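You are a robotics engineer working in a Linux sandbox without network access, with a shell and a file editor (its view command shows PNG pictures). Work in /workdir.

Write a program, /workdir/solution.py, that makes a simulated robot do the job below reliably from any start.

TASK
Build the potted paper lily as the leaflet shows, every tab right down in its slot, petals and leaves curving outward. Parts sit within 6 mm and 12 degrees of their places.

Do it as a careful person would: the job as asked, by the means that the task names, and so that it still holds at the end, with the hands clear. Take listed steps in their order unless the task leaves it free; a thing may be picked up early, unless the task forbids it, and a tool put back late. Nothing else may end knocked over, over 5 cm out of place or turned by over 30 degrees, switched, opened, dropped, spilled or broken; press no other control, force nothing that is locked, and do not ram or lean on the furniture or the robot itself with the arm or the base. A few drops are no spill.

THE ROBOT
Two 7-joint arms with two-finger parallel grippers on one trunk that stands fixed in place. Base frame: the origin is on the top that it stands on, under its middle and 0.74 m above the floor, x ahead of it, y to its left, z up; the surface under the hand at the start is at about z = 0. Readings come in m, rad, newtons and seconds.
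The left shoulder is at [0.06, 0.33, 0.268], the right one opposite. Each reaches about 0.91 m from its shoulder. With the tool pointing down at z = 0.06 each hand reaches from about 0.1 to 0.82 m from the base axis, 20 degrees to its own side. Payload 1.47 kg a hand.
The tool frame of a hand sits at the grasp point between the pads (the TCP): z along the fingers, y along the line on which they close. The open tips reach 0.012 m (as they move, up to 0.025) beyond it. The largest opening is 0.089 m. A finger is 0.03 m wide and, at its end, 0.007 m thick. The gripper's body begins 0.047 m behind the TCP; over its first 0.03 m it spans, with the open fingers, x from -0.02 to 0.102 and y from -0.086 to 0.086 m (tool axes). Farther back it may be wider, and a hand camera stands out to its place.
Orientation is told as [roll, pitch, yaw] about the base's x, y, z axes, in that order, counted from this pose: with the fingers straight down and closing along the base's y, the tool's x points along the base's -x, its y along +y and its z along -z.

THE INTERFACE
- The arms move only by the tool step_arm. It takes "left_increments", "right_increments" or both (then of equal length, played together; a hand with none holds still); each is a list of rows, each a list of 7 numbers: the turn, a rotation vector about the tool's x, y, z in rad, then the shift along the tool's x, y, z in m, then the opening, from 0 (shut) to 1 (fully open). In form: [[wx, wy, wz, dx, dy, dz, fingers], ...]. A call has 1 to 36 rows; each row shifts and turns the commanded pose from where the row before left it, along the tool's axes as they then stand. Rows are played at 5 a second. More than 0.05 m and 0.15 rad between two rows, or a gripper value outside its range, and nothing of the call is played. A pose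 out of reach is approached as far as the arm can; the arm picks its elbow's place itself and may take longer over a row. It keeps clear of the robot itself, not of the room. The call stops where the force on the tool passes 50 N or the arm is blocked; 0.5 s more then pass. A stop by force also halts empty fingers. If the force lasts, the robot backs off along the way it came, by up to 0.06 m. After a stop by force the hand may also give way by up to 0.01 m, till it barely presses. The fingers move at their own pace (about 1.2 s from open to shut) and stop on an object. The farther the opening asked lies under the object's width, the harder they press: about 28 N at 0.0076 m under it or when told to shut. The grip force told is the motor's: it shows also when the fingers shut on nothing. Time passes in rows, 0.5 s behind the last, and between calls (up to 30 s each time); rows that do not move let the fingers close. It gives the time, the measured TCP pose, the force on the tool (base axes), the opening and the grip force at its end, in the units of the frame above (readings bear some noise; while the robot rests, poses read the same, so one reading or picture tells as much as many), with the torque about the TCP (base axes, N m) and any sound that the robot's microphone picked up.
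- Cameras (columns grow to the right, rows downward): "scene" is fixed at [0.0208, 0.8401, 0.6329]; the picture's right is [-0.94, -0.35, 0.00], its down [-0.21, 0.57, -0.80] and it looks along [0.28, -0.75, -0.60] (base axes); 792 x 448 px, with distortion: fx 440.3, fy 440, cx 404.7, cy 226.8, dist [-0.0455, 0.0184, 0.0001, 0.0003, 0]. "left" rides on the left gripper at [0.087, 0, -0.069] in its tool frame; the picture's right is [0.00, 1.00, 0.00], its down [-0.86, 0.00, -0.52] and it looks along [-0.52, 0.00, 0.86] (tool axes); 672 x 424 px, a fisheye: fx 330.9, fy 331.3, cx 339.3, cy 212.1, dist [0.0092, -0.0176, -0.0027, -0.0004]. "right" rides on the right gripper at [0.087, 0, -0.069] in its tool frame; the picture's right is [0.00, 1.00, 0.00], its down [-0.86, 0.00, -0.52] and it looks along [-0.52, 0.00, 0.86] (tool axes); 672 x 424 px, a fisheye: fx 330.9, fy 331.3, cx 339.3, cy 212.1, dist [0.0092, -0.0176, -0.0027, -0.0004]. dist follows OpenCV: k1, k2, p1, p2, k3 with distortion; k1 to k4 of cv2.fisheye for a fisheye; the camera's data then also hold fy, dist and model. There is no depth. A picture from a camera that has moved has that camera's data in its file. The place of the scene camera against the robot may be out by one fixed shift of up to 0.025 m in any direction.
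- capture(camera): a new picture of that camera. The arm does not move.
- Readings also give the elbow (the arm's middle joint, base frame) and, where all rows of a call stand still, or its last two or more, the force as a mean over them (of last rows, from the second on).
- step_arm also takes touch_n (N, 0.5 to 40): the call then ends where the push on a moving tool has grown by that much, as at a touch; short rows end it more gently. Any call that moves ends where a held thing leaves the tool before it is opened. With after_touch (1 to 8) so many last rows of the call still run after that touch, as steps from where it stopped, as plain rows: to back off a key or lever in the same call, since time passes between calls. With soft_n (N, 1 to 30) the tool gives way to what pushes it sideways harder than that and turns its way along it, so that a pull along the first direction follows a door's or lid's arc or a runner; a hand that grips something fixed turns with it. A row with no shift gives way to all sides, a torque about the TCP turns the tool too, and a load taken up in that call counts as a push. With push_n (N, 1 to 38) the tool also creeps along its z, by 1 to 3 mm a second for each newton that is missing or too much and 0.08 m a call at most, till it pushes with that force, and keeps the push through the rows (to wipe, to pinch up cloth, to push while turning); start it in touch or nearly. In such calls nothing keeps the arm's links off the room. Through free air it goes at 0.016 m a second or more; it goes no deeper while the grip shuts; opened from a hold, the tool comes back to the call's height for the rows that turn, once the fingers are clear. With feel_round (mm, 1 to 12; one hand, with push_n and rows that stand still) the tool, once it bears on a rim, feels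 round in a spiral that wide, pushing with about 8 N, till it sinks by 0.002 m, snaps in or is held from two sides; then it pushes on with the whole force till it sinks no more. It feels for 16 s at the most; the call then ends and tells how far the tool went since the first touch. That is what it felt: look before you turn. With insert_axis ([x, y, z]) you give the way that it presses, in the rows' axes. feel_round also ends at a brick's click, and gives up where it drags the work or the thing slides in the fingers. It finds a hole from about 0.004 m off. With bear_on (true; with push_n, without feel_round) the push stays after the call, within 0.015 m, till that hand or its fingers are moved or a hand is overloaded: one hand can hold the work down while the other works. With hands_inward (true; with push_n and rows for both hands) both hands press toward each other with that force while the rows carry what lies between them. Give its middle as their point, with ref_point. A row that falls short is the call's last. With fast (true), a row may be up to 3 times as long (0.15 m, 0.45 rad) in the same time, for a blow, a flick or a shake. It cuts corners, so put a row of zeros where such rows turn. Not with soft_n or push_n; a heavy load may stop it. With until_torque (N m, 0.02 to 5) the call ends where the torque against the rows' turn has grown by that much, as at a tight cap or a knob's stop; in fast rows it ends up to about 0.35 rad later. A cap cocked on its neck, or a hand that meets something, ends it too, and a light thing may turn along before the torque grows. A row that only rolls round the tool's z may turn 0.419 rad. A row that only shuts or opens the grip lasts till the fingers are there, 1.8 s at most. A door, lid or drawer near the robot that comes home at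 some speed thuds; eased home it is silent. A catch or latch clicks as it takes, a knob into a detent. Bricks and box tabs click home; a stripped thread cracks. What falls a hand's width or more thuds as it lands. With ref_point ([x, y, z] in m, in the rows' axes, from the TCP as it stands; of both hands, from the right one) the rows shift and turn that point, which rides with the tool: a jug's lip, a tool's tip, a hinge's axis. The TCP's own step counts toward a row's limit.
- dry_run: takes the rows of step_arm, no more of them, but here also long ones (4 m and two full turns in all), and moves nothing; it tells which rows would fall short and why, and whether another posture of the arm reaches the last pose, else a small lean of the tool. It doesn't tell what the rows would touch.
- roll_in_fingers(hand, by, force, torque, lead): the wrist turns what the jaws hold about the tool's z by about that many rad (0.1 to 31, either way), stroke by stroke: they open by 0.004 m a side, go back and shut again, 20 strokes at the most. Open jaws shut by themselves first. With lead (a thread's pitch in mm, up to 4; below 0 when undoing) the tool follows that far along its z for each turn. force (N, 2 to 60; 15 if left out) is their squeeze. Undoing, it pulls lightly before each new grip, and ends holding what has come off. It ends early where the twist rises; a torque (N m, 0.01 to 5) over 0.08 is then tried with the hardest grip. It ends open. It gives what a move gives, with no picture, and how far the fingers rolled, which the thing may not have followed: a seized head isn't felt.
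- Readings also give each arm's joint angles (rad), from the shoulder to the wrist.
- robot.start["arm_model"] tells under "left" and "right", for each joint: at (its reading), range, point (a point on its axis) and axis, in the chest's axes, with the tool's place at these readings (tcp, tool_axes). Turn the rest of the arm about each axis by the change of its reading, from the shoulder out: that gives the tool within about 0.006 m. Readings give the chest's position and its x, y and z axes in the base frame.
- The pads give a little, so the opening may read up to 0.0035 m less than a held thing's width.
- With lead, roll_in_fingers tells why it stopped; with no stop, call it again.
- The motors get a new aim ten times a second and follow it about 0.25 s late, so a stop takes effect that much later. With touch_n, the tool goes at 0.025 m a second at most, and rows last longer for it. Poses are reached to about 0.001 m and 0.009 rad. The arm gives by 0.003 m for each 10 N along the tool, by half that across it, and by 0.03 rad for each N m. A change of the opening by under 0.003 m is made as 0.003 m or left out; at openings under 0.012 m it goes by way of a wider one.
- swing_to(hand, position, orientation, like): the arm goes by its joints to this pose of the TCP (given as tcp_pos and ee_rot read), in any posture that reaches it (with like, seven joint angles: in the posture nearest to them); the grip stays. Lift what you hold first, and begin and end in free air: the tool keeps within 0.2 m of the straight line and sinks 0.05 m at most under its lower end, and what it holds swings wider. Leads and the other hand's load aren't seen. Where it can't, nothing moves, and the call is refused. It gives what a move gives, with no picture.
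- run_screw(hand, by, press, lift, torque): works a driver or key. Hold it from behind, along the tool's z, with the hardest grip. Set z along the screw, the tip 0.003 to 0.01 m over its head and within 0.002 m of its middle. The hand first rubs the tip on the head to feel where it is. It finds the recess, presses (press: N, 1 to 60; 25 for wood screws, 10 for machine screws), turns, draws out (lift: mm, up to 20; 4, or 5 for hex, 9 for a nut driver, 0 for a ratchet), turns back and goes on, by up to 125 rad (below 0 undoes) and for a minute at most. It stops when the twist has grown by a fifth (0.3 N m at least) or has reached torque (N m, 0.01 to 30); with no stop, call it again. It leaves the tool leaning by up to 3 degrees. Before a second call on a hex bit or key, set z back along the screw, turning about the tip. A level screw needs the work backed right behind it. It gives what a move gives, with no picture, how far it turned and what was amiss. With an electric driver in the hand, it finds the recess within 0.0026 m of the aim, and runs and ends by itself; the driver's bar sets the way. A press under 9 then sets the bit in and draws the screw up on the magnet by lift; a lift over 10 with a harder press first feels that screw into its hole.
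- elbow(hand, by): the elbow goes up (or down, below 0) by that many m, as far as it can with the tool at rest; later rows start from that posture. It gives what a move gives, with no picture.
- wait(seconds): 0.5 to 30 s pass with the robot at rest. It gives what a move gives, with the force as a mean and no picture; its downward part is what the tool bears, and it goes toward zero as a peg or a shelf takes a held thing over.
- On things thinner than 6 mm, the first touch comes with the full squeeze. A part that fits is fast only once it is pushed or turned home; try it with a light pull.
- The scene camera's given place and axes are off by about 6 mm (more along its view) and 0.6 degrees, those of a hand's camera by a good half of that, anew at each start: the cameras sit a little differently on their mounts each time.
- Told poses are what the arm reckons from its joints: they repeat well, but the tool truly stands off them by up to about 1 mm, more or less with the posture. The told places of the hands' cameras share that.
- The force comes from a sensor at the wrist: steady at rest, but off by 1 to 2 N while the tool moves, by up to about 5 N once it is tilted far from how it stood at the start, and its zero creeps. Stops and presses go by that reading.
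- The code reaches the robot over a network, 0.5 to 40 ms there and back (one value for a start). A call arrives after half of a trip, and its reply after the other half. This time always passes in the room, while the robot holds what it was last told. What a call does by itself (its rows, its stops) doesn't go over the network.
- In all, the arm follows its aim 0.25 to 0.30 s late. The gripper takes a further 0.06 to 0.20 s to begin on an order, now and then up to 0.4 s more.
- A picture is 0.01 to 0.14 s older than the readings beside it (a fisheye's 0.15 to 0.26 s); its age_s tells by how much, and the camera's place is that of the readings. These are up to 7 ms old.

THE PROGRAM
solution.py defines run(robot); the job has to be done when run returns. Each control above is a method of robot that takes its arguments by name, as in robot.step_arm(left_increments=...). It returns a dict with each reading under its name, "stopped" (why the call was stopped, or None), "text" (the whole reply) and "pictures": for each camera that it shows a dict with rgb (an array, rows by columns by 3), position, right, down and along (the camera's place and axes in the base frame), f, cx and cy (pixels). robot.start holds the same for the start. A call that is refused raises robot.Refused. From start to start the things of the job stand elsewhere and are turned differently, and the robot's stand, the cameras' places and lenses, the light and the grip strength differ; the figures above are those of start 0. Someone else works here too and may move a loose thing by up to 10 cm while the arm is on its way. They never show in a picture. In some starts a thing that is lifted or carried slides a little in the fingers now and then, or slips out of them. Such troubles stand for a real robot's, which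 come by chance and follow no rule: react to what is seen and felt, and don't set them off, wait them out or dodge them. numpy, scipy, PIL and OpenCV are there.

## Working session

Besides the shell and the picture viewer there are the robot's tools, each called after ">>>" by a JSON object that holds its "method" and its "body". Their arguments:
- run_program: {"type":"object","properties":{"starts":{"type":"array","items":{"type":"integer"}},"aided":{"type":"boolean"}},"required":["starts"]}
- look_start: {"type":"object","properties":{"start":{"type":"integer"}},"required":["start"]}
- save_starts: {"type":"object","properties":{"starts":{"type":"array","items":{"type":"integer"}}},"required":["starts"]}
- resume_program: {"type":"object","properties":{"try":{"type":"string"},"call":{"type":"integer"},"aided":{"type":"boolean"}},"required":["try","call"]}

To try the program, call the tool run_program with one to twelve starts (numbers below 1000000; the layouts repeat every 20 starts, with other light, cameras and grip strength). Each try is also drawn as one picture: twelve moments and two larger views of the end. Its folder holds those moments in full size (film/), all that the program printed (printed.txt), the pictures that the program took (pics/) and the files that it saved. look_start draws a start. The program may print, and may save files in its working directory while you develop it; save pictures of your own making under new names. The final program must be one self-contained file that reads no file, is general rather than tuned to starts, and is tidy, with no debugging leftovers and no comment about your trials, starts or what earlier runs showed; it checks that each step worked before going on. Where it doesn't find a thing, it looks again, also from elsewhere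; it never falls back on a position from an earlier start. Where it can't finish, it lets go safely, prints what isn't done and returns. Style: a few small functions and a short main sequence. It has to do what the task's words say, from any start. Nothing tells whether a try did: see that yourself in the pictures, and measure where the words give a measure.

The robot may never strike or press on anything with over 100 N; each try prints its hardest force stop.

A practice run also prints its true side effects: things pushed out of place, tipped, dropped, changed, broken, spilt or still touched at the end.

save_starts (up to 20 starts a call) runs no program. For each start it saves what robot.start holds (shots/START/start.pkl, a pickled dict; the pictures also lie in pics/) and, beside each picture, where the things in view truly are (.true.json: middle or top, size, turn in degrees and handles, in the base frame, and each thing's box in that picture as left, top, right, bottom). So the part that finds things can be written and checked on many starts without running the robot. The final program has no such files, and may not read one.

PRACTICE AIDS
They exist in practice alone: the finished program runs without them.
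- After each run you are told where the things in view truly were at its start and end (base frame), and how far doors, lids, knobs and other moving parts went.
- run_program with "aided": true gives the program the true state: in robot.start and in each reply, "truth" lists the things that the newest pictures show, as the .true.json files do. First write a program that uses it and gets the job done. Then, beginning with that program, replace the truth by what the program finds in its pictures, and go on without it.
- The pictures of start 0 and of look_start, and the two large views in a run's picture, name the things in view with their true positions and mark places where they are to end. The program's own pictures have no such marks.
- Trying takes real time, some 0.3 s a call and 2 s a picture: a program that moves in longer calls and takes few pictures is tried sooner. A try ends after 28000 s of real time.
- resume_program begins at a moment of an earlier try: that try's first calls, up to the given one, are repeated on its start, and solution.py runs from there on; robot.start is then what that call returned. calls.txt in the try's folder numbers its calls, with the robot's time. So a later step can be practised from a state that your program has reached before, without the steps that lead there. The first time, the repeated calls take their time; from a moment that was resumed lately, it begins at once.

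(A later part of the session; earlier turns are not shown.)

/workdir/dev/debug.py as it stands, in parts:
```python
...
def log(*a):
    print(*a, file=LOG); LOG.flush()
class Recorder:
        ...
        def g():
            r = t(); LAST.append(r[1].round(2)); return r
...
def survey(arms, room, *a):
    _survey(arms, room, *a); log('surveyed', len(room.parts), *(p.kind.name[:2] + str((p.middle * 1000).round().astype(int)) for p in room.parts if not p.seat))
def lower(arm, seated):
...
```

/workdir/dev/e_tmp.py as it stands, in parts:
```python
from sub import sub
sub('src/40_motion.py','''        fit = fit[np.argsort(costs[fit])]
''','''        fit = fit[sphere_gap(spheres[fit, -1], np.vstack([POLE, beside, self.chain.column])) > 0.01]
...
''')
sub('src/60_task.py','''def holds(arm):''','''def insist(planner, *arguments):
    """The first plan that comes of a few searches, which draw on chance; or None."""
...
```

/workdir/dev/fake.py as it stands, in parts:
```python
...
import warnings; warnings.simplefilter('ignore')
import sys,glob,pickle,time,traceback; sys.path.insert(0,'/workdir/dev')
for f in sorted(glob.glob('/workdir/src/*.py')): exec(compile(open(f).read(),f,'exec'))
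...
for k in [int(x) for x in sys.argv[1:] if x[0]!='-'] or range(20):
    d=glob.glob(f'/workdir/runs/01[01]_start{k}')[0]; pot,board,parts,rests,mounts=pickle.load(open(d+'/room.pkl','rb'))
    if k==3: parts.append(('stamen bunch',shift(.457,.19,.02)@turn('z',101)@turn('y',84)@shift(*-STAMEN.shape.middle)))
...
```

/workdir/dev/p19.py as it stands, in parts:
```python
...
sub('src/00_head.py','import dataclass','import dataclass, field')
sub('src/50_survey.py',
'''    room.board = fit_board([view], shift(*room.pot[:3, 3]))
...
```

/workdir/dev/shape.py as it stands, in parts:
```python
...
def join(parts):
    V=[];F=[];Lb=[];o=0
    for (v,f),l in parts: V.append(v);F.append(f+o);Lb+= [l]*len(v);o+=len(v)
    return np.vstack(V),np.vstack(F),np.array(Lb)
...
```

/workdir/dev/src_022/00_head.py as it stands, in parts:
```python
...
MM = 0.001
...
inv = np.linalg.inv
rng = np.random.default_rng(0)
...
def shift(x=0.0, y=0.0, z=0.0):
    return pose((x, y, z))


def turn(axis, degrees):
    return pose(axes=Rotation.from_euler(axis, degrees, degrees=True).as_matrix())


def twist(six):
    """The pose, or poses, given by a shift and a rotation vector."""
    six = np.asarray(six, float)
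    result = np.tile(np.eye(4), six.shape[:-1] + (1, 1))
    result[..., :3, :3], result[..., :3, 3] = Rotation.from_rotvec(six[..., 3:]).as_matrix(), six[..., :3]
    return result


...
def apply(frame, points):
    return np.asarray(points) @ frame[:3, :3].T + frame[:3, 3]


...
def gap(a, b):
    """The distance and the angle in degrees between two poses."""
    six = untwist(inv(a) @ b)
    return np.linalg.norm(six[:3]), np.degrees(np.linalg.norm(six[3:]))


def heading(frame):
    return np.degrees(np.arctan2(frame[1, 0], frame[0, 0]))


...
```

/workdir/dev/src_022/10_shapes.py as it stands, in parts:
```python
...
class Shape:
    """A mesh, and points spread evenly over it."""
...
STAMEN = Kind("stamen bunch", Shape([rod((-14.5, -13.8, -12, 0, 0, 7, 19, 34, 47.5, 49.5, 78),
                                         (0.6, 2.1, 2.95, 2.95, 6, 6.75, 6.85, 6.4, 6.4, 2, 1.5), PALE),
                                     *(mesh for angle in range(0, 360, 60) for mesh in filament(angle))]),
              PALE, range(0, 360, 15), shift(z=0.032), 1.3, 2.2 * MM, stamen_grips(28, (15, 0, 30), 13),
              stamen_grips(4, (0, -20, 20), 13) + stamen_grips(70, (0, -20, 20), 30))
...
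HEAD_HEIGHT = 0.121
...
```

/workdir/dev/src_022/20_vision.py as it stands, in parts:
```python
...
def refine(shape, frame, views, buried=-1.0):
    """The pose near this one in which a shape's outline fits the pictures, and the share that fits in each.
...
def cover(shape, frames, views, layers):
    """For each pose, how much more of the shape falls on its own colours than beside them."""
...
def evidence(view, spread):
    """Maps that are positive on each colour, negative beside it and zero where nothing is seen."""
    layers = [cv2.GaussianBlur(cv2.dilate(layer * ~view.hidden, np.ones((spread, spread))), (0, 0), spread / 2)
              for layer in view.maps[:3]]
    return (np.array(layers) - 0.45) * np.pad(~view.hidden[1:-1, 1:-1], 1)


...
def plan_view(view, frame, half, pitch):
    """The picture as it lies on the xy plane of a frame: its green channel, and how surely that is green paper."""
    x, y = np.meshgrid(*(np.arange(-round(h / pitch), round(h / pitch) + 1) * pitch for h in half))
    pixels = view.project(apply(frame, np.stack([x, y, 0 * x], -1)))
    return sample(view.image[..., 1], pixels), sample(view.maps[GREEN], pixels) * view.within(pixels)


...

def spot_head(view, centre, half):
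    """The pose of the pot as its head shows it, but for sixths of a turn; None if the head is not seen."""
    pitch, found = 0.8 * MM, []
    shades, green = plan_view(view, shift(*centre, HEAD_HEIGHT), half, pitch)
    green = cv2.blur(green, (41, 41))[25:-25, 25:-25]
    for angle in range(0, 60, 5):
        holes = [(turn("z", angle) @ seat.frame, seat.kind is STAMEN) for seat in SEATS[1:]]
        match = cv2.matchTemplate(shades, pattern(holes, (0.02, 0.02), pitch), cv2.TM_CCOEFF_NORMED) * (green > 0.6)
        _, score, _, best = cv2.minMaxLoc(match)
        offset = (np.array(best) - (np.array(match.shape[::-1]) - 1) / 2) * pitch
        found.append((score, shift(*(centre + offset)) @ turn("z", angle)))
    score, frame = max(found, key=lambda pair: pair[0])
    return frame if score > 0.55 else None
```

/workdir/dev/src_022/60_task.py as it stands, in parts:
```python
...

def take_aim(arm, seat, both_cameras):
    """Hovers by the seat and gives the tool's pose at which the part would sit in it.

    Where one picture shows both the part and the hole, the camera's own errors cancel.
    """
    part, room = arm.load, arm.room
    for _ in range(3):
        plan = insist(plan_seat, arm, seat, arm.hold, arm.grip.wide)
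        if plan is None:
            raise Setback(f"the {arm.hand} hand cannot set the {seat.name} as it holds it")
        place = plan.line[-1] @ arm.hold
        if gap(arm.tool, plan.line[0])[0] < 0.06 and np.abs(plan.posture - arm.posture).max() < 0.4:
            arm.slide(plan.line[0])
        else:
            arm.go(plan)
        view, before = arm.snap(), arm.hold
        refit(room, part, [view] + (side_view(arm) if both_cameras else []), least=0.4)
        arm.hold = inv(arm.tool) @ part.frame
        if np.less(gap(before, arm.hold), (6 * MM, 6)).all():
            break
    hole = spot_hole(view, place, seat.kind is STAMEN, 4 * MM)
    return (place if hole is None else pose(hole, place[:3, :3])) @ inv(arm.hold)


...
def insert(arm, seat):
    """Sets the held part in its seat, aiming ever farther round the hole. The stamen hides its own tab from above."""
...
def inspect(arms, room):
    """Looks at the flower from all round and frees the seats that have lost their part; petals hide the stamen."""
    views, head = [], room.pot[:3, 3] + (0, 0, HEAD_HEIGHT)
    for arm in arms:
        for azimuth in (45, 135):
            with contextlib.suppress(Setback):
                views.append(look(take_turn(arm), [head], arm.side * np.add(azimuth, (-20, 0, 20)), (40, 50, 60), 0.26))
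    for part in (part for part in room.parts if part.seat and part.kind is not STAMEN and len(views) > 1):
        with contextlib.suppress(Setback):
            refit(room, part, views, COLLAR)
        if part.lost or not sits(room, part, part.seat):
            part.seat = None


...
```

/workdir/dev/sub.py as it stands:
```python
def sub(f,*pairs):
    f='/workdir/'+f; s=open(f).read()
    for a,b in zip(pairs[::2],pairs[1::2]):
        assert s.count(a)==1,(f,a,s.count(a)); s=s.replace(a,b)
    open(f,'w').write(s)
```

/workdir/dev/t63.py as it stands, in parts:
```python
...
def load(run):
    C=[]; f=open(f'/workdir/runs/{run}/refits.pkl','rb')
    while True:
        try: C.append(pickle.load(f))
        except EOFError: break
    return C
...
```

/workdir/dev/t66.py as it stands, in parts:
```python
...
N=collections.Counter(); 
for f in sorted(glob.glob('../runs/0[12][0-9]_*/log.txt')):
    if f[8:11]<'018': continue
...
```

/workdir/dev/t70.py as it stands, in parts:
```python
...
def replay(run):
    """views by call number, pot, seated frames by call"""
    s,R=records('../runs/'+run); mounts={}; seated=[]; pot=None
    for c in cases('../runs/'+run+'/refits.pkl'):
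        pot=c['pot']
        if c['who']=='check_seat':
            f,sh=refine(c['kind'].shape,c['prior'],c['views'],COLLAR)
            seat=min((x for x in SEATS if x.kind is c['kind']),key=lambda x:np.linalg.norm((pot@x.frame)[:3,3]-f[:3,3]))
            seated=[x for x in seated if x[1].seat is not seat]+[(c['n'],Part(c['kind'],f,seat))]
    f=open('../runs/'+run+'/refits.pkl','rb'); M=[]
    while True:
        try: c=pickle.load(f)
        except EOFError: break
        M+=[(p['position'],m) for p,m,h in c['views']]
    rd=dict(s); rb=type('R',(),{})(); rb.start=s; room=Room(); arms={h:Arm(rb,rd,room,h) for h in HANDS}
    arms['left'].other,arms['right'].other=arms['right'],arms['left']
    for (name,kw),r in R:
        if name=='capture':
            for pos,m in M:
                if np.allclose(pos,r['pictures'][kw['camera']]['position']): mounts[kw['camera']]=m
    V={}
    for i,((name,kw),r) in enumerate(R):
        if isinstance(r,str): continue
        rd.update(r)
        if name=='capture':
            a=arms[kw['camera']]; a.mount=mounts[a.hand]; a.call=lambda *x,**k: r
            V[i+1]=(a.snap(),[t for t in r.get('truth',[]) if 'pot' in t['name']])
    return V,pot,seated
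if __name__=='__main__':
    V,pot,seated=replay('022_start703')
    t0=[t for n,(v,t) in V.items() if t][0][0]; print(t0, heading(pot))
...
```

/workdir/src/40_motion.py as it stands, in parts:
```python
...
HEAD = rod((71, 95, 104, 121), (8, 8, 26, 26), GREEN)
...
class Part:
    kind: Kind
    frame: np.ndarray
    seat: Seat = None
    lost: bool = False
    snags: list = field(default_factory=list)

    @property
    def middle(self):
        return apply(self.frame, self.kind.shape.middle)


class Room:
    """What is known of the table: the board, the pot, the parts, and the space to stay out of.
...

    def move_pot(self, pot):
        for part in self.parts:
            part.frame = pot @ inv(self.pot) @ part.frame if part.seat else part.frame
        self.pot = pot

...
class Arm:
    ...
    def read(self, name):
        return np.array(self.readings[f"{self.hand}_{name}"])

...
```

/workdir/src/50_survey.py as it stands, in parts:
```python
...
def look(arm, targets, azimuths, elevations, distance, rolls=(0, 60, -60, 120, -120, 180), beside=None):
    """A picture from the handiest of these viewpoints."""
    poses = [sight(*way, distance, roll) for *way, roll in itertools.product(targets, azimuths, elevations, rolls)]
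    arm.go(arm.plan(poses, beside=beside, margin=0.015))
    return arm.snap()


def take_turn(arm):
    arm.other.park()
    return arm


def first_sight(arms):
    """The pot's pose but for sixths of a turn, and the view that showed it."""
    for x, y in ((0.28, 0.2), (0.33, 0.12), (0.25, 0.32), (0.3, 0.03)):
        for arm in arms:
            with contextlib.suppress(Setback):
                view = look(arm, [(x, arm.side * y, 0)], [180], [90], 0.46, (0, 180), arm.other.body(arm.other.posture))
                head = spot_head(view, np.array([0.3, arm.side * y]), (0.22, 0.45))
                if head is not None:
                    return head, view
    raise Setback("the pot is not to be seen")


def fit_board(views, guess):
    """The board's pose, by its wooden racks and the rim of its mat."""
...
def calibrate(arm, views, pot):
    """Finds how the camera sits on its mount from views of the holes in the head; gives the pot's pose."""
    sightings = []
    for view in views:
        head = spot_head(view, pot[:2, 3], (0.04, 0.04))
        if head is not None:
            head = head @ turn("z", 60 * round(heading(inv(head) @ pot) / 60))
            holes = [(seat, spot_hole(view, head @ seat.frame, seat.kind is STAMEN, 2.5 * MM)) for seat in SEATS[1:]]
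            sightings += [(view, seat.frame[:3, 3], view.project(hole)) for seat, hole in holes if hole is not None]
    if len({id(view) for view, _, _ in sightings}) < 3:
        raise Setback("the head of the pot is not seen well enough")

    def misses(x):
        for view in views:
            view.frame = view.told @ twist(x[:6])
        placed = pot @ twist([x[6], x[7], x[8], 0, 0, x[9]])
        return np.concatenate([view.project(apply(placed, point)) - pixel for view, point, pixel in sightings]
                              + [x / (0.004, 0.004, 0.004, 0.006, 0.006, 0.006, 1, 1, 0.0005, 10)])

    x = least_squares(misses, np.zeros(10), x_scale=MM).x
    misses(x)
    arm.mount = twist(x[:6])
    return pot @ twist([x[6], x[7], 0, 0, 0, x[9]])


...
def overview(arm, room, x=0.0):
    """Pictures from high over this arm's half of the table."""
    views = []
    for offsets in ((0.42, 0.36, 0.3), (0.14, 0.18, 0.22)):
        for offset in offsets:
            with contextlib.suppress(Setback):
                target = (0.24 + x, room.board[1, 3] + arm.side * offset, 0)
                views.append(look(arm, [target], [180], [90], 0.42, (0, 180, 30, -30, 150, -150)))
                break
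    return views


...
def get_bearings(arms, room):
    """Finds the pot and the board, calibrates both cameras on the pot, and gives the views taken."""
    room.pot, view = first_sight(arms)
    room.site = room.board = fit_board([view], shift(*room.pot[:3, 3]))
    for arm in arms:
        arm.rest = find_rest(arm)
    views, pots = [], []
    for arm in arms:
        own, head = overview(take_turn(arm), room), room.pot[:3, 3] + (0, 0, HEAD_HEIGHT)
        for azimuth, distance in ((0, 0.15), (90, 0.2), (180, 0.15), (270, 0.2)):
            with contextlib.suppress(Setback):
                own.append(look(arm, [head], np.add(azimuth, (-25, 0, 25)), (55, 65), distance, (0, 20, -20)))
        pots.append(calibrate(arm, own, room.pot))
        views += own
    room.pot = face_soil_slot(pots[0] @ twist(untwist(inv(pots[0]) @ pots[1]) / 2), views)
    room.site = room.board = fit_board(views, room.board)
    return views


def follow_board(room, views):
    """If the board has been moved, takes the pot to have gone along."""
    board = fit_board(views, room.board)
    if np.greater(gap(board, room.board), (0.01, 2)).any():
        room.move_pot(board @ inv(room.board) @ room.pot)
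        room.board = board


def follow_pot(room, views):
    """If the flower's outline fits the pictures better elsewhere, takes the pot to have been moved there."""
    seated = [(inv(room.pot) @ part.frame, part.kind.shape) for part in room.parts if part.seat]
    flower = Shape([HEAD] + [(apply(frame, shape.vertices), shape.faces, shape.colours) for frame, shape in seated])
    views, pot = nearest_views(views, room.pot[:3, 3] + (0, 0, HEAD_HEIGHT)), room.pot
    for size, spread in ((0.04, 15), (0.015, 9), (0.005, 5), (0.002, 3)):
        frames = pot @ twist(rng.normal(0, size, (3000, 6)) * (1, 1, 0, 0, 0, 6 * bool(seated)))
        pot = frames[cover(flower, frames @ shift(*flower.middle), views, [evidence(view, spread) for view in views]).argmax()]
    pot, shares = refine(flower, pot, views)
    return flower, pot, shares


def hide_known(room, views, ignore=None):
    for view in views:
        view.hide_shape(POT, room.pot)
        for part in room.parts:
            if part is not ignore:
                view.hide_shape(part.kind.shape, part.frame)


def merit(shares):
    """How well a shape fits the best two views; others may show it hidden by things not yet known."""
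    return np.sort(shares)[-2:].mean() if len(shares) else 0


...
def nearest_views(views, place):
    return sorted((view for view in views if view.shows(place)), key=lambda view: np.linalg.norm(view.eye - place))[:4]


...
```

```bash
cd /workdir/dev; cat > /tmp/e3.py <<'E'
import sys; sys.path.insert(0,'/workdir/dev')
from sub import sub
sub('src/50_survey.py',
'''    """If the flower's outline fits the pictures better elsewhere, takes the pot to have been moved there."""
    seated = [(inv(room.pot) @ part.frame, part.kind.shape) for part in room.parts if part.seat]
    flower = Shape([HEAD] + [(apply(frame, shape.vertices), shape.faces, shape.colours) for frame, shape in seated])
    views, pot = nearest_views(views, room.pot[:3, 3] + (0, 0, HEAD_HEIGHT)), room.pot
    for size, spread in ((0.04, 15), (0.015, 9), (0.005, 5), (0.002, 3)):
        frames = pot @ twist(rng.normal(0, size, (3000, 6)) * (1, 1, 0, 0, 0, 6 * bool(seated)))
        pot = frames[cover(flower, frames @ shift(*flower.middle), views, [evidence(view, spread) for view in views]).argmax()]
    pot, shares = refine(flower, pot, views)
    return flower, pot, shares
''','''    """If the pictures show the flower elsewhere, takes the pot to have been moved there."""
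    seated = [(inv(room.pot) @ part.frame, part.kind.shape) for part in room.parts if part.seat]
    flower = Shape([HEAD] + [(apply(frame, shape.vertices), shape.faces, shape.colours) for frame, shape in seated])
    views, pot = nearest_views(views, room.head), room.pot
    for size, spread in ((0.04, 15), (0.015, 9), (0.005, 5), (0.002, 3)):
        frames = pot @ twist(np.vstack([np.zeros(6), rng.normal(0, size, (3000, 6)) * (1, 1, 0, 0, 0, 6 * bool(seated))]))
        layers = [evidence(view, spread) for view in views]
        pot = frames[cover(flower, frames @ shift(*flower.middle), views, layers).argmax()]
    pot, shares = refine(flower, pot, views)
    pot = shift(*apply(pot, (0, 0, HEAD_HEIGHT))[:2]) @ turn("z", heading(pot))
    if merit(shares) > 0.45 and np.greater(gap(pot, room.pot), (3 * MM, 3)).any():
        room.move_pot(pot)
    return shares,pot
''')
sub('src/40_motion.py',
'''    def move_pot(self, pot):
''','''    @property
    def head(self):
        return apply(self.pot, (0, 0, HEAD_HEIGHT))

    def move_pot(self, pot):
''')
sub('src/50_survey.py','''        own, head = overview(take_turn(arm), room), room.pot[:3, 3] + (0, 0, HEAD_HEIGHT)
''','''        own = overview(take_turn(arm), room)
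''','look(arm, [head], np.add(azimuth','look(arm, [room.head], np.add(azimuth')
sub('src/60_task.py','''    views, head = [], room.pot[:3, 3] + (0, 0, HEAD_HEIGHT)
''','''    views = []
''','look(take_turn(arm), [head],','look(take_turn(arm), [room.head],')
E
python3 /tmp/e3.py
cat > t71.py <<'E'
from t70 import *
R=np.random.default_rng(1)
for d in sorted(glob.glob('../runs/'+sys.argv[1])):
    run=d.split('/')[-1]
    if run=='022_start703': continue
    V,pot,seated=replay(run); N=sorted(V); L=open(d+'/log.txt').read().split('\n'); sets=[('insp',N[-4:])]; caps=[]
    for l in L:
        if ' capture ' in l: caps.append(int(l.split()[0]))
        if l.startswith('surveyed'): sets.append(('surv',caps[-4:] if len(sets)>1 else [caps[1],caps[2],caps[7],caps[8]]))
        if 'take_aim' in l and l.count('[')>=1 and len(l.split('[')[1].split())>1 and l.split('[')[1].split(']')[0].strip().count(' ')>=1 and len(sets)<6: sets.append(('aim',caps[-2:]))
    for name,ns in sets:
        out=[]
        for size in (0,.015,.1):
            room=Room(); room.pot=pot; room.parts=[Part(p.kind,p.frame,p.seat) for n,p in seated if n<ns[0]]
            a=R.uniform(0,7); room.move_pot(pot@shift(size*np.cos(a),size*np.sin(a))@turn('z',(size>0)*bool(room.parts)*R.uniform(-20,20))); b=room.pot
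            sh,p=follow_pot(room,[V[n][0] for n in ns]); g=gap(p,pot)
            out.append('%s %5.1f %4.1f m%.2f'%('MOVE' if room.pot is not b else 'stay',g[0]*1000,g[1],merit(sh)))
        print(run,name,len(room.parts),' | '.join(out),flush=True)
E
export OMP_NUM_THREADS=1; (timeout 550 python3 t71.py '022_*' > /tmp/a.txt 2>&1 &  timeout 550 python3 t71.py '021_*' > /tmp/b.txt 2>&1; wait); cat /tmp/a.txt /tmp/b.txt
```

```text
022_start601 insp 8 stay   0.4  0.0 m0.83 | MOVE   0.4  0.0 m0.83 | MOVE   0.7  0.1 m0.80
022_start601 surv 0 MOVE   0.1  3.7 m0.88 | MOVE   0.1  1.6 m0.87 | MOVE   0.1  0.3 m0.89
022_start601 aim 1 stay   3.2  1.1 m0.37 | MOVE   3.8  0.4 m0.73 | MOVE   3.5  0.4 m0.72
022_start601 surv 7 stay   0.8  0.2 m0.78 | MOVE   0.3  0.3 m0.89 | MOVE   0.2  0.3 m0.87
022_start624 insp 8 stay   0.1  0.3 m0.76 | MOVE   0.0  0.3 m0.77 | MOVE   0.5  0.4 m0.78
022_start624 surv 0 MOVE   0.5  4.1 m0.83 | MOVE   0.6  4.7 m0.82 | MOVE   0.9  4.9 m0.84
022_start624 aim 1 stay   2.0  0.5 m0.79 | MOVE   1.9  0.5 m0.80 | MOVE   2.1  0.1 m0.87
022_start624 surv 4 stay   0.3  0.4 m0.72 | MOVE   0.3  0.4 m0.74 | MOVE   0.4  0.4 m0.75
022_start655 insp 8 stay   0.5  0.2 m0.78 | MOVE   0.4  0.2 m0.78 | MOVE   0.3  0.2 m0.70
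022_start655 surv 0 MOVE   0.6  8.9 m0.92 | MOVE   0.3  8.3 m0.88 | MOVE   0.7  9.3 m0.92
022_start655 aim 1 stay   1.7  1.4 m0.83 | MOVE   2.4  1.6 m0.86 | MOVE   1.6  1.4 m0.83
022_start655 surv 3 stay   0.3  0.1 m0.70 | MOVE   0.3  0.2 m0.70 | MOVE   0.0  0.2 m0.70
022_start655 surv 4 stay   0.7  0.3 m0.78 | MOVE   0.7  0.2 m0.79 | MOVE   1.1  0.5 m0.78
022_start678 insp 8 stay   0.5  0.3 m0.78 | MOVE   0.5  0.3 m0.80 | MOVE   0.7  0.4 m0.80
022_start678 surv 0 stay   1.0  0.1 m0.95 | MOVE   0.9  0.3 m0.93 | MOVE   6.7  0.7 m0.60
022_start678 aim 1 stay   1.9  0.8 m0.79 | MOVE   1.9  0.8 m0.80 | MOVE   2.4  0.8 m0.82
022_start686 insp 8 stay   0.1  0.0 m0.72 | MOVE   0.1  0.0 m0.71 | MOVE   0.5  0.0 m0.69
022_start686 surv 0 MOVE   1.5  3.3 m0.90 | MOVE   1.6  3.7 m0.87 | MOVE   1.8  1.2 m0.82
022_start686 aim 1 stay   1.4  0.8 m0.79 | MOVE   1.4  0.8 m0.81 | MOVE   1.6  1.4 m0.81
022_start732 insp 8 stay   0.4  0.1 m0.82 | MOVE   0.4  0.1 m0.81 | MOVE   0.4  0.1 m0.82
022_start732 surv 0 stay   0.7  1.7 m0.84 | MOVE   0.8  2.2 m0.85 | MOVE   0.7  0.4 m0.87
022_start732 aim 1 stay  17.2  2.0 m0.38 | MOVE   3.5  0.1 m0.77 | stay  16.9  0.7 m0.19
022_start732 aim 1 stay  13.0  3.0 m0.34 | MOVE   3.4  0.4 m0.83 | stay  11.9  5.9 m0.38
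Traceback (most recent call last):
  File "/workdir/dev/t71.py", line 6, in <module>
    V,pot,seated=replay(run); N=sorted(V); L=open(d+'/log.txt').read().split('\n'); sets=[('insp',N[-4:])]; caps=[]
                 ~~~~~~^^^^^
  File "/workdir/dev/t70.py", line 29, in replay
    a=arms[kw['camera']]; a.mount=mounts[a.hand]; a.call=lambda *x,**k: r
                                  ~~~~~~^^^^^^^^
KeyError: 'left'
021_start340 insp 8 stay   0.2  0.2 m0.81 | MOVE   0.2  0.2 m0.82 | MOVE   0.2  0.2 m0.82
021_start340 surv 0 stay   0.8  0.9 m0.84 | MOVE   0.7  0.2 m0.79 | MOVE   7.4  0.1 m0.67
021_start340 aim 1 MOVE   4.2  1.1 m0.47 | MOVE   3.4  0.4 m0.82 | MOVE   3.5  0.4 m0.80
021_start340 surv 2 stay   0.4  0.3 m0.83 | MOVE   0.4  0.3 m0.84 | MOVE   0.4  0.3 m0.83
021_start340 surv 2 stay   0.7  0.3 m0.81 | MOVE   0.8  0.3 m0.81 | MOVE   0.7  0.3 m0.81
021_start340 surv 5 stay   0.4  0.0 m0.82 | MOVE   0.4  0.0 m0.83 | MOVE   0.5  0.1 m0.83
021_start361 insp 8 stay   0.4  0.2 m0.74 | MOVE   0.4  0.2 m0.73 | MOVE   0.7  0.1 m0.72
021_start361 surv 0 MOVE   3.2  6.4 m0.74 | MOVE   3.9  5.3 m0.73 | MOVE   9.2  3.7 m0.69
021_start361 aim 1 stay  15.5  4.7 m0.38 | MOVE   4.5  2.2 m0.76 | MOVE   4.3  1.7 m0.76
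021_start361 aim 1 stay  12.3  4.9 m0.35 | MOVE   4.0  1.1 m0.80 | MOVE   4.0  1.3 m0.79
021_start361 surv 3 stay   2.5  0.4 m0.68 | MOVE   2.4  0.4 m0.68 | MOVE   0.4  0.4 m0.83
021_start361 surv 3 stay   0.6  0.2 m0.82 | MOVE   0.6  0.2 m0.83 | MOVE   0.8  0.3 m0.79
021_start361 surv 6 stay   0.7  0.3 m0.84 | MOVE   0.8  0.2 m0.86 | MOVE   0.8  0.2 m0.86
021_start361 surv 7 stay   0.7  0.2 m0.86 | MOVE   0.7  0.2 m0.85 | MOVE   0.7  0.2 m0.85
021_start361 surv 7 stay   0.7  0.3 m0.80 | MOVE   0.7  0.3 m0.82 | MOVE   1.0  0.3 m0.77
021_start361 surv 7 stay   1.3  0.1 m0.67 | MOVE   1.2  0.1 m0.65 | MOVE   1.3  0.1 m0.67
021_start361 surv 7 stay   1.0  0.2 m0.81 | MOVE   1.0  0.2 m0.81 | MOVE   0.6  0.1 m0.82
021_start361 surv 7 stay   0.1  0.3 m0.90 | MOVE   0.1  0.3 m0.90 | MOVE   0.5  0.1 m0.80
021_start384 insp 8 stay   0.2  0.1 m0.79 | MOVE   0.2  0.1 m0.79 | MOVE   0.3  0.0 m0.76
021_start384 surv 0 MOVE   0.5  8.4 m0.86 | MOVE   0.9  6.9 m0.79 | MOVE   1.1  4.5 m0.81
021_start384 aim 1 stay   2.1  0.3 m0.87 | MOVE   2.1  0.2 m0.87 | stay 100.0  5.3 m0.00
021_start384 surv 4 stay   1.2  0.7 m0.85 | MOVE   1.3  0.7 m0.84 | MOVE   1.3  0.7 m0.85
021_start384 surv 4 stay   0.9  0.6 m0.83 | MOVE   0.9  0.6 m0.83 | MOVE   0.9  0.6 m0.83
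021_start384 surv 4 stay   0.9  0.5 m0.83 | MOVE   0.9  0.5 m0.83 | MOVE   1.0  0.6 m0.83
021_start384 surv 5 stay   0.5  0.2 m0.82 | MOVE   0.5  0.2 m0.82 | MOVE   0.5  0.2 m0.82
021_start405 insp 8 stay   0.2  0.0 m0.85 | MOVE   0.2  0.0 m0.83 | MOVE   0.4  0.0 m0.83
021_start405 surv 0 MOVE   4.3  1.6 m0.62 | MOVE   4.4  1.9 m0.62 | MOVE   1.2  2.4 m0.90
021_start405 aim 1 MOVE   3.6  1.0 m0.46 | stay   3.4  1.1 m0.45 | stay  20.7  6.7 m0.36
021_start405 aim 1 MOVE   5.3  0.9 m0.57 | MOVE   3.4  0.2 m0.82 | MOVE   5.0  0.9 m0.59
021_start405 surv 6 stay   0.5  0.3 m0.80 | MOVE   0.6  0.3 m0.80 | MOVE   0.3  0.3 m0.77
021_start426 insp 8 stay   0.4  0.2 m0.81 | MOVE   0.4  0.2 m0.82 | MOVE   0.2  0.1 m0.77
021_start426 surv 0 MOVE   3.4  4.3 m0.70 | MOVE   4.7  2.3 m0.60 | MOVE   4.9  2.8 m0.59
021_start426 aim 1 stay   1.3  0.4 m0.86 | MOVE   1.7  1.0 m0.90 | stay 100.0  0.9 m0.00
021_start426 surv 2 stay   0.2  0.2 m0.83 | MOVE   0.2  0.2 m0.83 | MOVE   0.2  0.2 m0.83
021_start426 surv 4 stay   0.3  0.1 m0.81 | MOVE   0.3  0.1 m0.81 | MOVE   0.2  0.1 m0.80
021_start426 surv 4 stay   0.3  0.4 m0.83 | MOVE   0.2  0.4 m0.83 | MOVE   0.2  0.3 m0.83
021_start426 surv 7 stay   0.1  0.2 m0.89 | MOVE   0.1  0.2 m0.88 | MOVE   0.1  0.2 m0.88
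021_start426 surv 7 stay   0.3  0.2 m0.85 | MOVE   0.3  0.2 m0.86 | MOVE   0.8  0.2 m0.90
021_start426 surv 7 stay   0.3  0.2 m0.82 | MOVE   0.3  0.2 m0.82 | MOVE   0.5  0.2 m0.81
021_start448 insp 8 stay   0.2  0.1 m0.73 | MOVE   0.2  0.1 m0.73 | MOVE   0.2  0.1 m0.75
021_start448 surv 0 MOVE   3.3  4.8 m0.68 | MOVE   3.9  4.9 m0.63 | MOVE   1.0  0.0 m0.77
021_start448 aim 1 stay  13.0  7.7 m0.34 | MOVE   3.2  2.1 m0.83 | stay   7.3  4.3 m0.37
021_start448 surv 4 stay   0.2  0.1 m0.78 | MOVE   0.2  0.1 m0.78 | MOVE   0.2  0.1 m0.78
021_start471 insp 8 stay   0.1  0.2 m0.79 | MOVE   0.1  0.2 m0.79 | MOVE   0.1  0.2 m0.79
021_start471 surv 0 MOVE   1.3  5.5 m0.87 | MOVE   1.2  4.8 m0.88 | MOVE   8.1  1.1 m0.61
021_start471 aim 1 stay  12.4  1.1 m0.33 | stay  12.8  2.7 m0.36 | stay   8.9  0.3 m0.40
021_start493 insp 8 stay   0.3  0.1 m0.70 | MOVE   0.3  0.1 m0.69 | MOVE   0.3  0.1 m0.68
021_start493 surv 0 MOVE   3.7  2.0 m0.74 | MOVE   4.8  1.7 m0.74 | MOVE   4.5  1.0 m0.72
021_start493 aim 1 stay  10.5  5.5 m0.32 | stay  16.1  2.4 m0.35 | stay 100.0 18.6 m0.00
021_start493 surv 3 stay   0.8  0.5 m0.81 | MOVE   0.8  0.4 m0.81 | MOVE   0.8  0.5 m0.80
021_start493 surv 3 stay   0.8  0.5 m0.80 | MOVE   0.8  0.5 m0.80 | MOVE   0.8  0.5 m0.80
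021_start493 surv 7 stay   0.2  0.2 m0.74 | MOVE   0.2  0.2 m0.75 | MOVE   1.2  0.4 m0.72
021_start514 insp 8 stay   0.2  0.0 m0.82 | MOVE   0.2  0.0 m0.82 | MOVE   0.2  0.0 m0.82
021_start514 surv 0 stay   1.1  2.1 m0.93 | MOVE   1.3  1.1 m0.90 | MOVE   1.1  1.4 m0.90
021_start514 aim 1 stay   1.5  1.0 m0.60 | MOVE   1.4  1.0 m0.59 | stay 100.0 16.8 m0.00
021_start514 surv 4 stay   0.7  0.4 m0.85 | MOVE   0.7  0.4 m0.85 | MOVE   0.7  0.4 m0.83
021_start514 surv 6 stay   0.2  0.2 m0.84 | MOVE   0.2  0.2 m0.83 | MOVE   0.5  0.2 m0.86
021_start535 insp 8 stay   0.2  0.1 m0.71 | MOVE   0.2  0.1 m0.70 | MOVE   0.3  0.1 m0.72
021_start535 surv 0 MOVE   0.4  7.4 m0.92 | MOVE   0.4  7.6 m0.92 | MOVE   0.4  7.3 m0.91
021_start535 aim 1 stay   1.0  0.5 m0.88 | MOVE   1.0  0.5 m0.87 | stay 100.0 18.5 m0.00
021_start535 aim 1 stay   0.6  0.4 m0.87 | MOVE   0.6  0.3 m0.86 | MOVE   0.6  0.4 m0.87
021_start535 surv 4 stay   0.5  0.1 m0.82 | MOVE   0.5  0.1 m0.82 | MOVE   0.6  0.1 m0.80
021_start535 surv 5 stay   0.8  0.3 m0.72 | MOVE   0.9  0.3 m0.71 | MOVE   0.9  0.4 m0.70
021_start535 surv 6 stay   0.6  0.1 m0.70 | MOVE   0.6  0.1 m0.73 | MOVE   0.6  0.1 m0.72
021_start535 surv 7 stay   0.5  0.2 m0.73 | MOVE   0.4  0.2 m0.71 | MOVE   0.4  0.2 m0.70
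021_start535 surv 7 stay   0.3  0.0 m0.75 | MOVE   0.3  0.0 m0.74 | MOVE   0.3  0.1 m0.74
021_start535 surv 7 stay   0.4  0.0 m0.73 | MOVE   0.5  0.0 m0.72 | MOVE   0.4  0.0 m0.72
021_start557 insp 8 stay   0.1  0.1 m0.85 | MOVE   0.1  0.1 m0.85 | MOVE   0.1  0.1 m0.85
021_start557 surv 0 MOVE   0.7  7.3 m0.86 | MOVE   0.5  8.0 m0.88 | MOVE   0.5  8.5 m0.87
021_start557 aim 1 stay   1.2  0.7 m0.72 | MOVE   1.9  1.4 m0.88 | MOVE   1.2  0.7 m0.73
021_start557 aim 1 stay   2.4  1.5 m0.74 | MOVE   2.9  1.8 m0.70 | MOVE   2.8  2.1 m0.86
021_start557 aim 7 stay   1.0  0.2 m0.76 | MOVE   1.0  0.2 m0.76 | MOVE   1.4  0.1 m0.82
021_start557 aim 7 stay   1.0  0.2 m0.75 | MOVE   1.0  0.2 m0.76 | MOVE   1.0  0.2 m0.76
021_start579 insp 8 stay   0.4  0.0 m0.76 | MOVE   0.4  0.0 m0.76 | MOVE   0.4  0.0 m0.76
021_start579 surv 0 MOVE   4.3  5.2 m0.69 | MOVE   3.8  3.9 m0.73 | MOVE   1.1  0.9 m0.85
021_start579 aim 1 stay   5.3  2.0 m0.44 | stay   5.0  2.2 m0.44 | stay  29.0 37.2 m0.11
021_start579 surv 7 stay   0.5  0.1 m0.80 | MOVE   0.5  0.1 m0.81 | MOVE   0.5  0.1 m0.81
```

```bash
cd /workdir/dev; cat > /tmp/e4.py <<'E'
import sys,re; sys.path.insert(0,'/workdir/dev')
from sub import sub
s=open('/workdir/src/50_survey.py').read()
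old=s[s.index('def follow_board'):s.index('def hide_known')]
sub('src/50_survey.py',old,'''def spot_flower(room, views):
    """The pot's pose as the outline of the parts in it shows it, or None."""
    seated = [(inv(room.pot) @ part.frame, part.kind.shape) for part in room.parts if part.seat]
    flower = Shape([HEAD] + [(apply(frame, shape.vertices), shape.faces, shape.colours) for frame, shape in seated])
    pot = room.pot
    for size, spread in ((0.04, 15), (0.015, 9), (0.005, 5), (0.002, 3)):
        frames = pot @ twist(np.vstack([np.zeros(6), rng.normal(0, size, (3000, 6)) * (1, 1, 0, 0, 0, 6)]))
        layers = [evidence(view, spread) for view in views]
        pot = frames[cover(flower, frames @ shift(*flower.middle), views, layers).argmax()]
    pot, shares = refine(flower, pot, views)
    return shift(*apply(pot, (0, 0, HEAD_HEIGHT))[:2]) @ turn("z", heading(pot)) if merit(shares) > 0.5 else None


def follow_pot(room, views):
    """Sets the poses of the board and the pot anew, if the pictures show that they have been moved."""
    board = fit_board(views, room.board)
    if np.greater(gap(board, room.board), (0.01, 2)).any():
        room.move_pot(board @ inv(room.board) @ room.pot)
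        room.board = board
    views = nearest_views(views, room.head)
    if any(part.seat and part.kind is STAMEN for part in room.parts):
        pots, least = [spot_flower(room, views)], (3 * MM, 3)
    else:
        pots, least = [spot_head(view, room.pot, (0.14, 0.14)) for view in views], (4 * MM, 6)
    pots = [pot for pot in pots if pot is not None]
    if pots and all(np.greater(gap(pot, room.pot), least).any() for pot in pots):
        room.move_pot(pots[0])
    return pots


''',
'    follow_board(room, views)\n','    follow_pot(room, views)\n',
'spot_head(view, np.array([0.3, arm.side * y]), (0.22, 0.45))','spot_head(view, shift(0.3, arm.side * y), (0.22, 0.45))',
'''        head = spot_head(view, pot[:2, 3], (0.04, 0.04))
        if head is not None:
            head = head @ turn("z", 60 * round(heading(inv(head) @ pot) / 60))
''','''        head = spot_head(view, pot, (0.04, 0.04))
        if head is not None:
''')
sub('src/20_vision.py',
'''def spot_head(view, centre, half):
    """The pose of the pot as its head shows it, but for sixths of a turn; None if the head is not seen."""
    pitch, found = 0.8 * MM, []
    shades, green = plan_view(view, shift(*centre, HEAD_HEIGHT), half, pitch)
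''','''def spot_head(view, guess, half):
    """The pot's pose as the holes in its head show it, within 30 degrees of a guess; None if they are not seen."""
    pitch, found = 0.8 * MM, []
    shades, green = plan_view(view, guess @ shift(z=HEAD_HEIGHT), half, pitch)
''','for angle in range(0, 60, 5):','for angle in range(-30, 30, 5):',
'shift(*(centre + offset)) @ turn("z", angle)','guess @ shift(*offset) @ turn("z", angle)')
E
python3 /tmp/e4.py
cat > t71.py <<'E'
from t70 import *
R=np.random.default_rng(1)
for d in sorted(glob.glob('../runs/'+sys.argv[1])):
    run=d.split('/')[-1]
    if run in('022_start703','022_start742'): continue
    V,pot,seated=replay(run); N=sorted(V); L=open(d+'/log.txt').read().split('\n'); sets=[]; caps=[]
    board=fit_board([V[n][0] for n in N[:12]],pickle.load(open(glob.glob(f'/workdir/runs/01[01]_start{int(run.split("start")[1])%20}')[0]+'/room.pkl','rb'))[1])
    for l in L:
        if ' capture ' in l: caps.append(int(l.split()[0]))
        if l.startswith('surveyed') and len(sets)<2: sets.append(('surv',caps[-4:] if sets else [caps[1],caps[2],caps[7],caps[8]]))
    for name,ns in sets:
        out=[]
        for size in (0,.015,.1):
            room=Room(); room.pot=pot; room.board=board; room.parts=[Part(p.kind,p.frame,p.seat) for n,p in seated if n<ns[0]]
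            a=R.uniform(0,7); room.move_pot(pot@shift(size*np.cos(a),size*np.sin(a))@turn('z',(size>0)*R.uniform(-20,20))); b=room.pot
            P=follow_pot(room,[V[n][0] for n in ns])
            out.append('%s %s'%('MOVE' if room.pot is not b else 'stay',' '.join('%.1f/%.1f'%(g[0]*1000,g[1]) for g in [gap(p,pot) for p in P]))+' B'*(room.board is not board))
        print(run,name,len(room.parts),' | '.join(out),flush=True)
E
export OMP_NUM_THREADS=1; (timeout 550 python3 t71.py '022_*' > /tmp/a.txt 2>&1 &  timeout 550 python3 t71.py '021_*' > /tmp/b.txt 2>&1; wait); cat /tmp/a.txt /tmp/b.txt
```

```text
022_start601 surv 0 stay 0.0/0.0 0.0/0.0 0.8/0.0 | MOVE 0.5/2.1 0.3/2.1 0.5/2.1 | MOVE 1.0/1.9
022_start601 surv 7 stay 0.8/0.2 | MOVE 0.3/0.3 | MOVE 0.3/0.3
022_start624 surv 0 stay 1.1/0.0 1.1/0.0 0.8/0.0 | MOVE 0.6/1.9 1.2/1.9 0.6/1.9 | MOVE 1.0/1.1
022_start624 surv 4 stay 0.4/0.4 | MOVE 0.4/0.5 | MOVE 0.4/0.4
022_start655 surv 0 stay 0.0/0.0 1.1/0.0 | MOVE 0.4/1.1 0.4/1.1 | MOVE 0.6/1.2
022_start655 surv 3 stay 0.3/0.2 | MOVE 0.3/0.2 | MOVE 0.8/0.3
022_start678 surv 0 stay 0.8/0.0 0.8/0.0 0.8/0.0 | MOVE 1.1/2.5 0.5/2.5 0.5/2.5 | MOVE 0.6/0.9 0.5/0.9
022_start686 surv 0 stay 0.0/0.0 0.8/0.0 | MOVE 0.4/0.4 0.8/0.4 | MOVE 0.9/0.1 0.1/0.1
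022_start732 surv 0 stay 0.0/0.0 0.0/0.0 | MOVE 0.6/1.5 0.6/1.5 | MOVE 0.6/2.1
022_start767 surv 0 stay 0.8/0.0 0.8/0.0 | MOVE 0.2/0.5 0.6/0.5 | MOVE 0.9/1.1 0.7/1.1
022_start767 surv 6 stay 0.7/0.1 | MOVE 0.8/0.2 | MOVE 0.8/0.2
022_start789 surv 0 stay 0.8/0.0 1.1/0.0 0.8/0.0 0.8/0.0 | MOVE 0.5/1.5 0.6/1.5 0.5/1.5 0.6/1.5 | MOVE 0.6/0.7 0.5/0.7 0.6/0.7
022_start810 surv 0 stay 1.1/0.0 1.1/0.0 1.8/0.0 | MOVE 1.0/1.0 0.6/1.0 1.5/1.0 | MOVE 0.6/1.8 1.2/1.8 1.2/1.8
022_start810 surv 1 stay 1.1/0.0 1.1/0.0 1.8/0.0 | MOVE 0.7/0.2 0.4/0.2 1.5/0.2 | MOVE 0.5/1.5 1.6/1.5
022_start836 surv 0 stay 0.0/0.0 0.0/0.0 | MOVE 0.1/1.6 0.1/1.6 | MOVE 0.3/2.3 0.3/2.3
022_start836 surv 1 stay 0.0/0.0 0.8/0.0 0.8/0.0 1.6/0.0 | MOVE 0.8/0.2 1.3/0.2 1.1/0.2 1.3/0.2 | MOVE 0.5/1.8 1.3/1.8
021_start340 surv 0 stay 0.0/0.0 0.0/0.0 0.0/0.0 | MOVE 0.5/2.1 0.3/2.1 0.5/2.1 | MOVE 0.7/1.9 0.3/1.9
021_start340 surv 2 stay 0.4/0.3 | MOVE 0.4/0.3 | MOVE 0.3/0.3
021_start361 surv 0 stay 0.8/0.0 0.8/0.0 0.0/0.0 | MOVE 0.6/1.9 1.1/1.9 0.7/1.9 | MOVE 0.9/1.1 0.8/1.1
021_start361 surv 3 stay 2.4/0.3 | MOVE 2.4/0.4 | MOVE 2.5/0.4
021_start384 surv 0 stay 1.1/0.0 1.1/0.0 | MOVE 0.9/1.1 1.4/1.1 | MOVE 0.4/1.2
021_start384 surv 4 stay 1.2/0.7 | MOVE 1.2/0.7 | MOVE 0.9/0.5
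021_start405 surv 0 stay 0.0/0.0 0.8/0.0 0.0/0.0 | MOVE 0.3/2.5 0.3/2.5 0.5/2.5 | MOVE 0.6/0.9 0.6/0.9 0.5/0.9
021_start405 surv 6 stay 0.6/0.3 | MOVE 0.6/0.3 | MOVE 0.2/0.3
021_start426 surv 0 stay 0.0/0.0 0.0/0.0 0.0/0.0 | MOVE 0.6/1.5 0.5/1.5 0.5/1.5 | MOVE 0.3/2.1 0.3/2.1 0.3/2.1
021_start426 surv 2 stay 0.2/0.2 | MOVE 0.2/0.2 | MOVE 0.2/0.1
021_start448 surv 0 stay 0.8/0.0 1.1/0.0 0.0/0.0 | MOVE 0.4/1.2 0.7/1.2 0.7/1.2 | MOVE 1.1/1.3 0.2/1.3 0.6/1.3
021_start448 surv 4 stay 0.2/0.1 | MOVE 0.2/0.1 | MOVE 0.2/0.1
021_start471 surv 0 stay 0.0/0.0 0.8/0.0 0.8/0.0 | MOVE 0.7/1.0 0.6/1.0 1.1/1.0 | MOVE 0.7/1.8 1.0/1.8 0.7/1.8
021_start493 surv 0 stay 0.8/0.0 0.8/0.0 1.1/0.0 | MOVE 1.1/0.2 0.7/0.2 0.7/0.2 | MOVE 0.7/1.5 0.7/1.5
021_start493 surv 3 stay 0.8/0.4 | MOVE 0.8/0.4 | MOVE 0.8/0.5
021_start514 surv 0 stay 0.8/0.0 0.0/0.0 | MOVE 0.7/0.2 0.4/0.2 | MOVE 0.6/1.8 0.5/1.8
021_start514 surv 4 stay 0.7/0.4 | MOVE 0.7/0.4 | MOVE 0.7/0.2
021_start535 surv 0 stay 1.1/0.0 0.8/0.0 0.0/0.0 | MOVE 0.9/1.3 1.2/1.3 0.9/1.3 | MOVE 1.1/2.1 0.0/2.1 1.6/2.1
021_start535 surv 4 stay 0.5/0.1 | MOVE 0.5/0.1 | MOVE 0.6/0.1
021_start557 surv 0 stay 0.0/0.0 0.0/0.0 0.0/0.0 0.8/0.0 | MOVE 0.2/1.8 0.2/1.8 0.9/1.8 0.2/1.8 | MOVE 0.3/1.8 0.3/1.8 0.5/1.8 0.5/1.8
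021_start579 surv 0 stay 0.8/0.0 0.8/0.0 1.1/0.0 | MOVE 0.4/0.4 0.7/0.4 1.4/0.4 | MOVE 1.0/0.3 0.8/0.3 1.5/0.3
021_start579 surv 7 stay 0.5/0.1 | MOVE 0.5/0.1 | MOVE 0.5/0.1
```

```bash
cd /workdir; grep -h "grasped" runs/01[2-9]_*/log.txt runs/02*/log.txt | awk '{k=$3" "$4; $1="";$2=""; print}' | sed 's/\[ */[/; s/  */ /g' | python3 -c "
import sys,re,collections,numpy as np
D=collections.defaultdict(list)
for l in sys.stdin:
    m=re.match(r'\s*(.*) at \[(.*)\] w (.*)',l)
    if not m: continue
    p=np.array(m[2].split(),float); D[m[1],int(p[2]//15*15)].append(float(m[3])*1000)
for k in sorted(D): print(k,len(D[k]),np.round(np.percentile(D[k],[0,50,100]),1))
"; grep -n "SETBACK\|surveyed\|grasped\|chosen" runs/022_start742/log.txt | cut -c1-200 | head -20
```

```text
('leaf spray', 0) 52 [72.3 72.4 72.6]
('petal', -15) 101 [5.4 5.6 6.1]
('petal', 0) 18 [4.  5.6 6. ]
('petal', 15) 44 [4.3 5.6 6.1]
('petal', 45) 321 [ 6.7 34.5 35. ]
('petal', 60) 30 [6.8 8.1 8.8]
('stamen bunch', 0) 4 [13.6 13.6 13.6]
('stamen bunch', 15) 56 [12.7 13.2 13.7]
('stamen bunch', 60) 4 [29.3 29.8 30. ]
43:surveyed 8 st[320 127  20] le[ 360 -253   50] pe[ 241 -374   66] pe[241  87  65] pe[ 241 -234   66] pe[250 310  17] pe[ 241 -304   66] pe[ -9 163  13]
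44:chosen leaf spray [ 0.36  -0.253  0.05 ] set right pick right final
56:   grasped right leaf spray at [54.  0. 12.] w 0.0723
66:!! SETBACK the right arm stopped (right hand): the held thing left the tool; the commanded pose is now the measured one
104:surveyed 8 st[320 127  20] pe[ 241 -374   66] pe[241  87  65] pe[ 241 -234   66] pe[250 310  17] pe[ 241 -304   66] pe[ -9 163  13] le[ 482 -152   24]
105:chosen leaf spray [ 0.482 -0.152  0.024] set right pick right final
106:!! SETBACK the right hand cannot get at the leaf spray
122:surveyed 8 st[320 127  20] pe[ 241 -374   66] pe[241  87  65] pe[ 241 -234   66] pe[250 310  17] pe[ 241 -304   66] pe[ -9 163  13] le[ 482 -152   24]
123:chosen leaf spray [ 0.482 -0.152  0.024] set left pick left final
125:!! SETBACK the left hand cannot get at the leaf spray
141:surveyed 8 st[320 127  20] pe[ 241 -374   66] pe[241  87  65] pe[ 241 -234   66] pe[250 310  17] pe[ 241 -304   66] pe[ -9 163  13] le[ 482 -152   24]
142:chosen leaf spray [ 0.482 -0.152  0.024] set right pick left passing
144:!! SETBACK the left hand cannot get at the leaf spray
161:surveyed 8 st[320 127  20] pe[ 241 -374   66] pe[241  87  65] pe[ 241 -234   66] pe[250 310  17] pe[ 241 -304   66] pe[ -9 163  13] le[ 482 -152   24]
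162:chosen leaf spray [ 0.482 -0.152  0.024] set left pick right passing
163:!! SETBACK the right hand cannot get at the leaf spray
179:surveyed 8 st[320 127  20] pe[ 241 -374   66] pe[241  87  65] pe[ 241 -234   66] pe[250 310  17] pe[ 241 -304   66] pe[ -9 163  13] le[ 482 -152   24]
180:chosen leaf spray [ 0.482 -0.152  0.024] set right pick right final
181:!! SETBACK the right hand cannot get at the leaf spray
198:surveyed 8 st[320 127  20] pe[ 241 -374   66] pe[241  87  65] pe[ 241 -234   66] pe[250 310  17] pe[ 241 -304   66] pe[ -9 163  13] le[ 482 -152   24]
```

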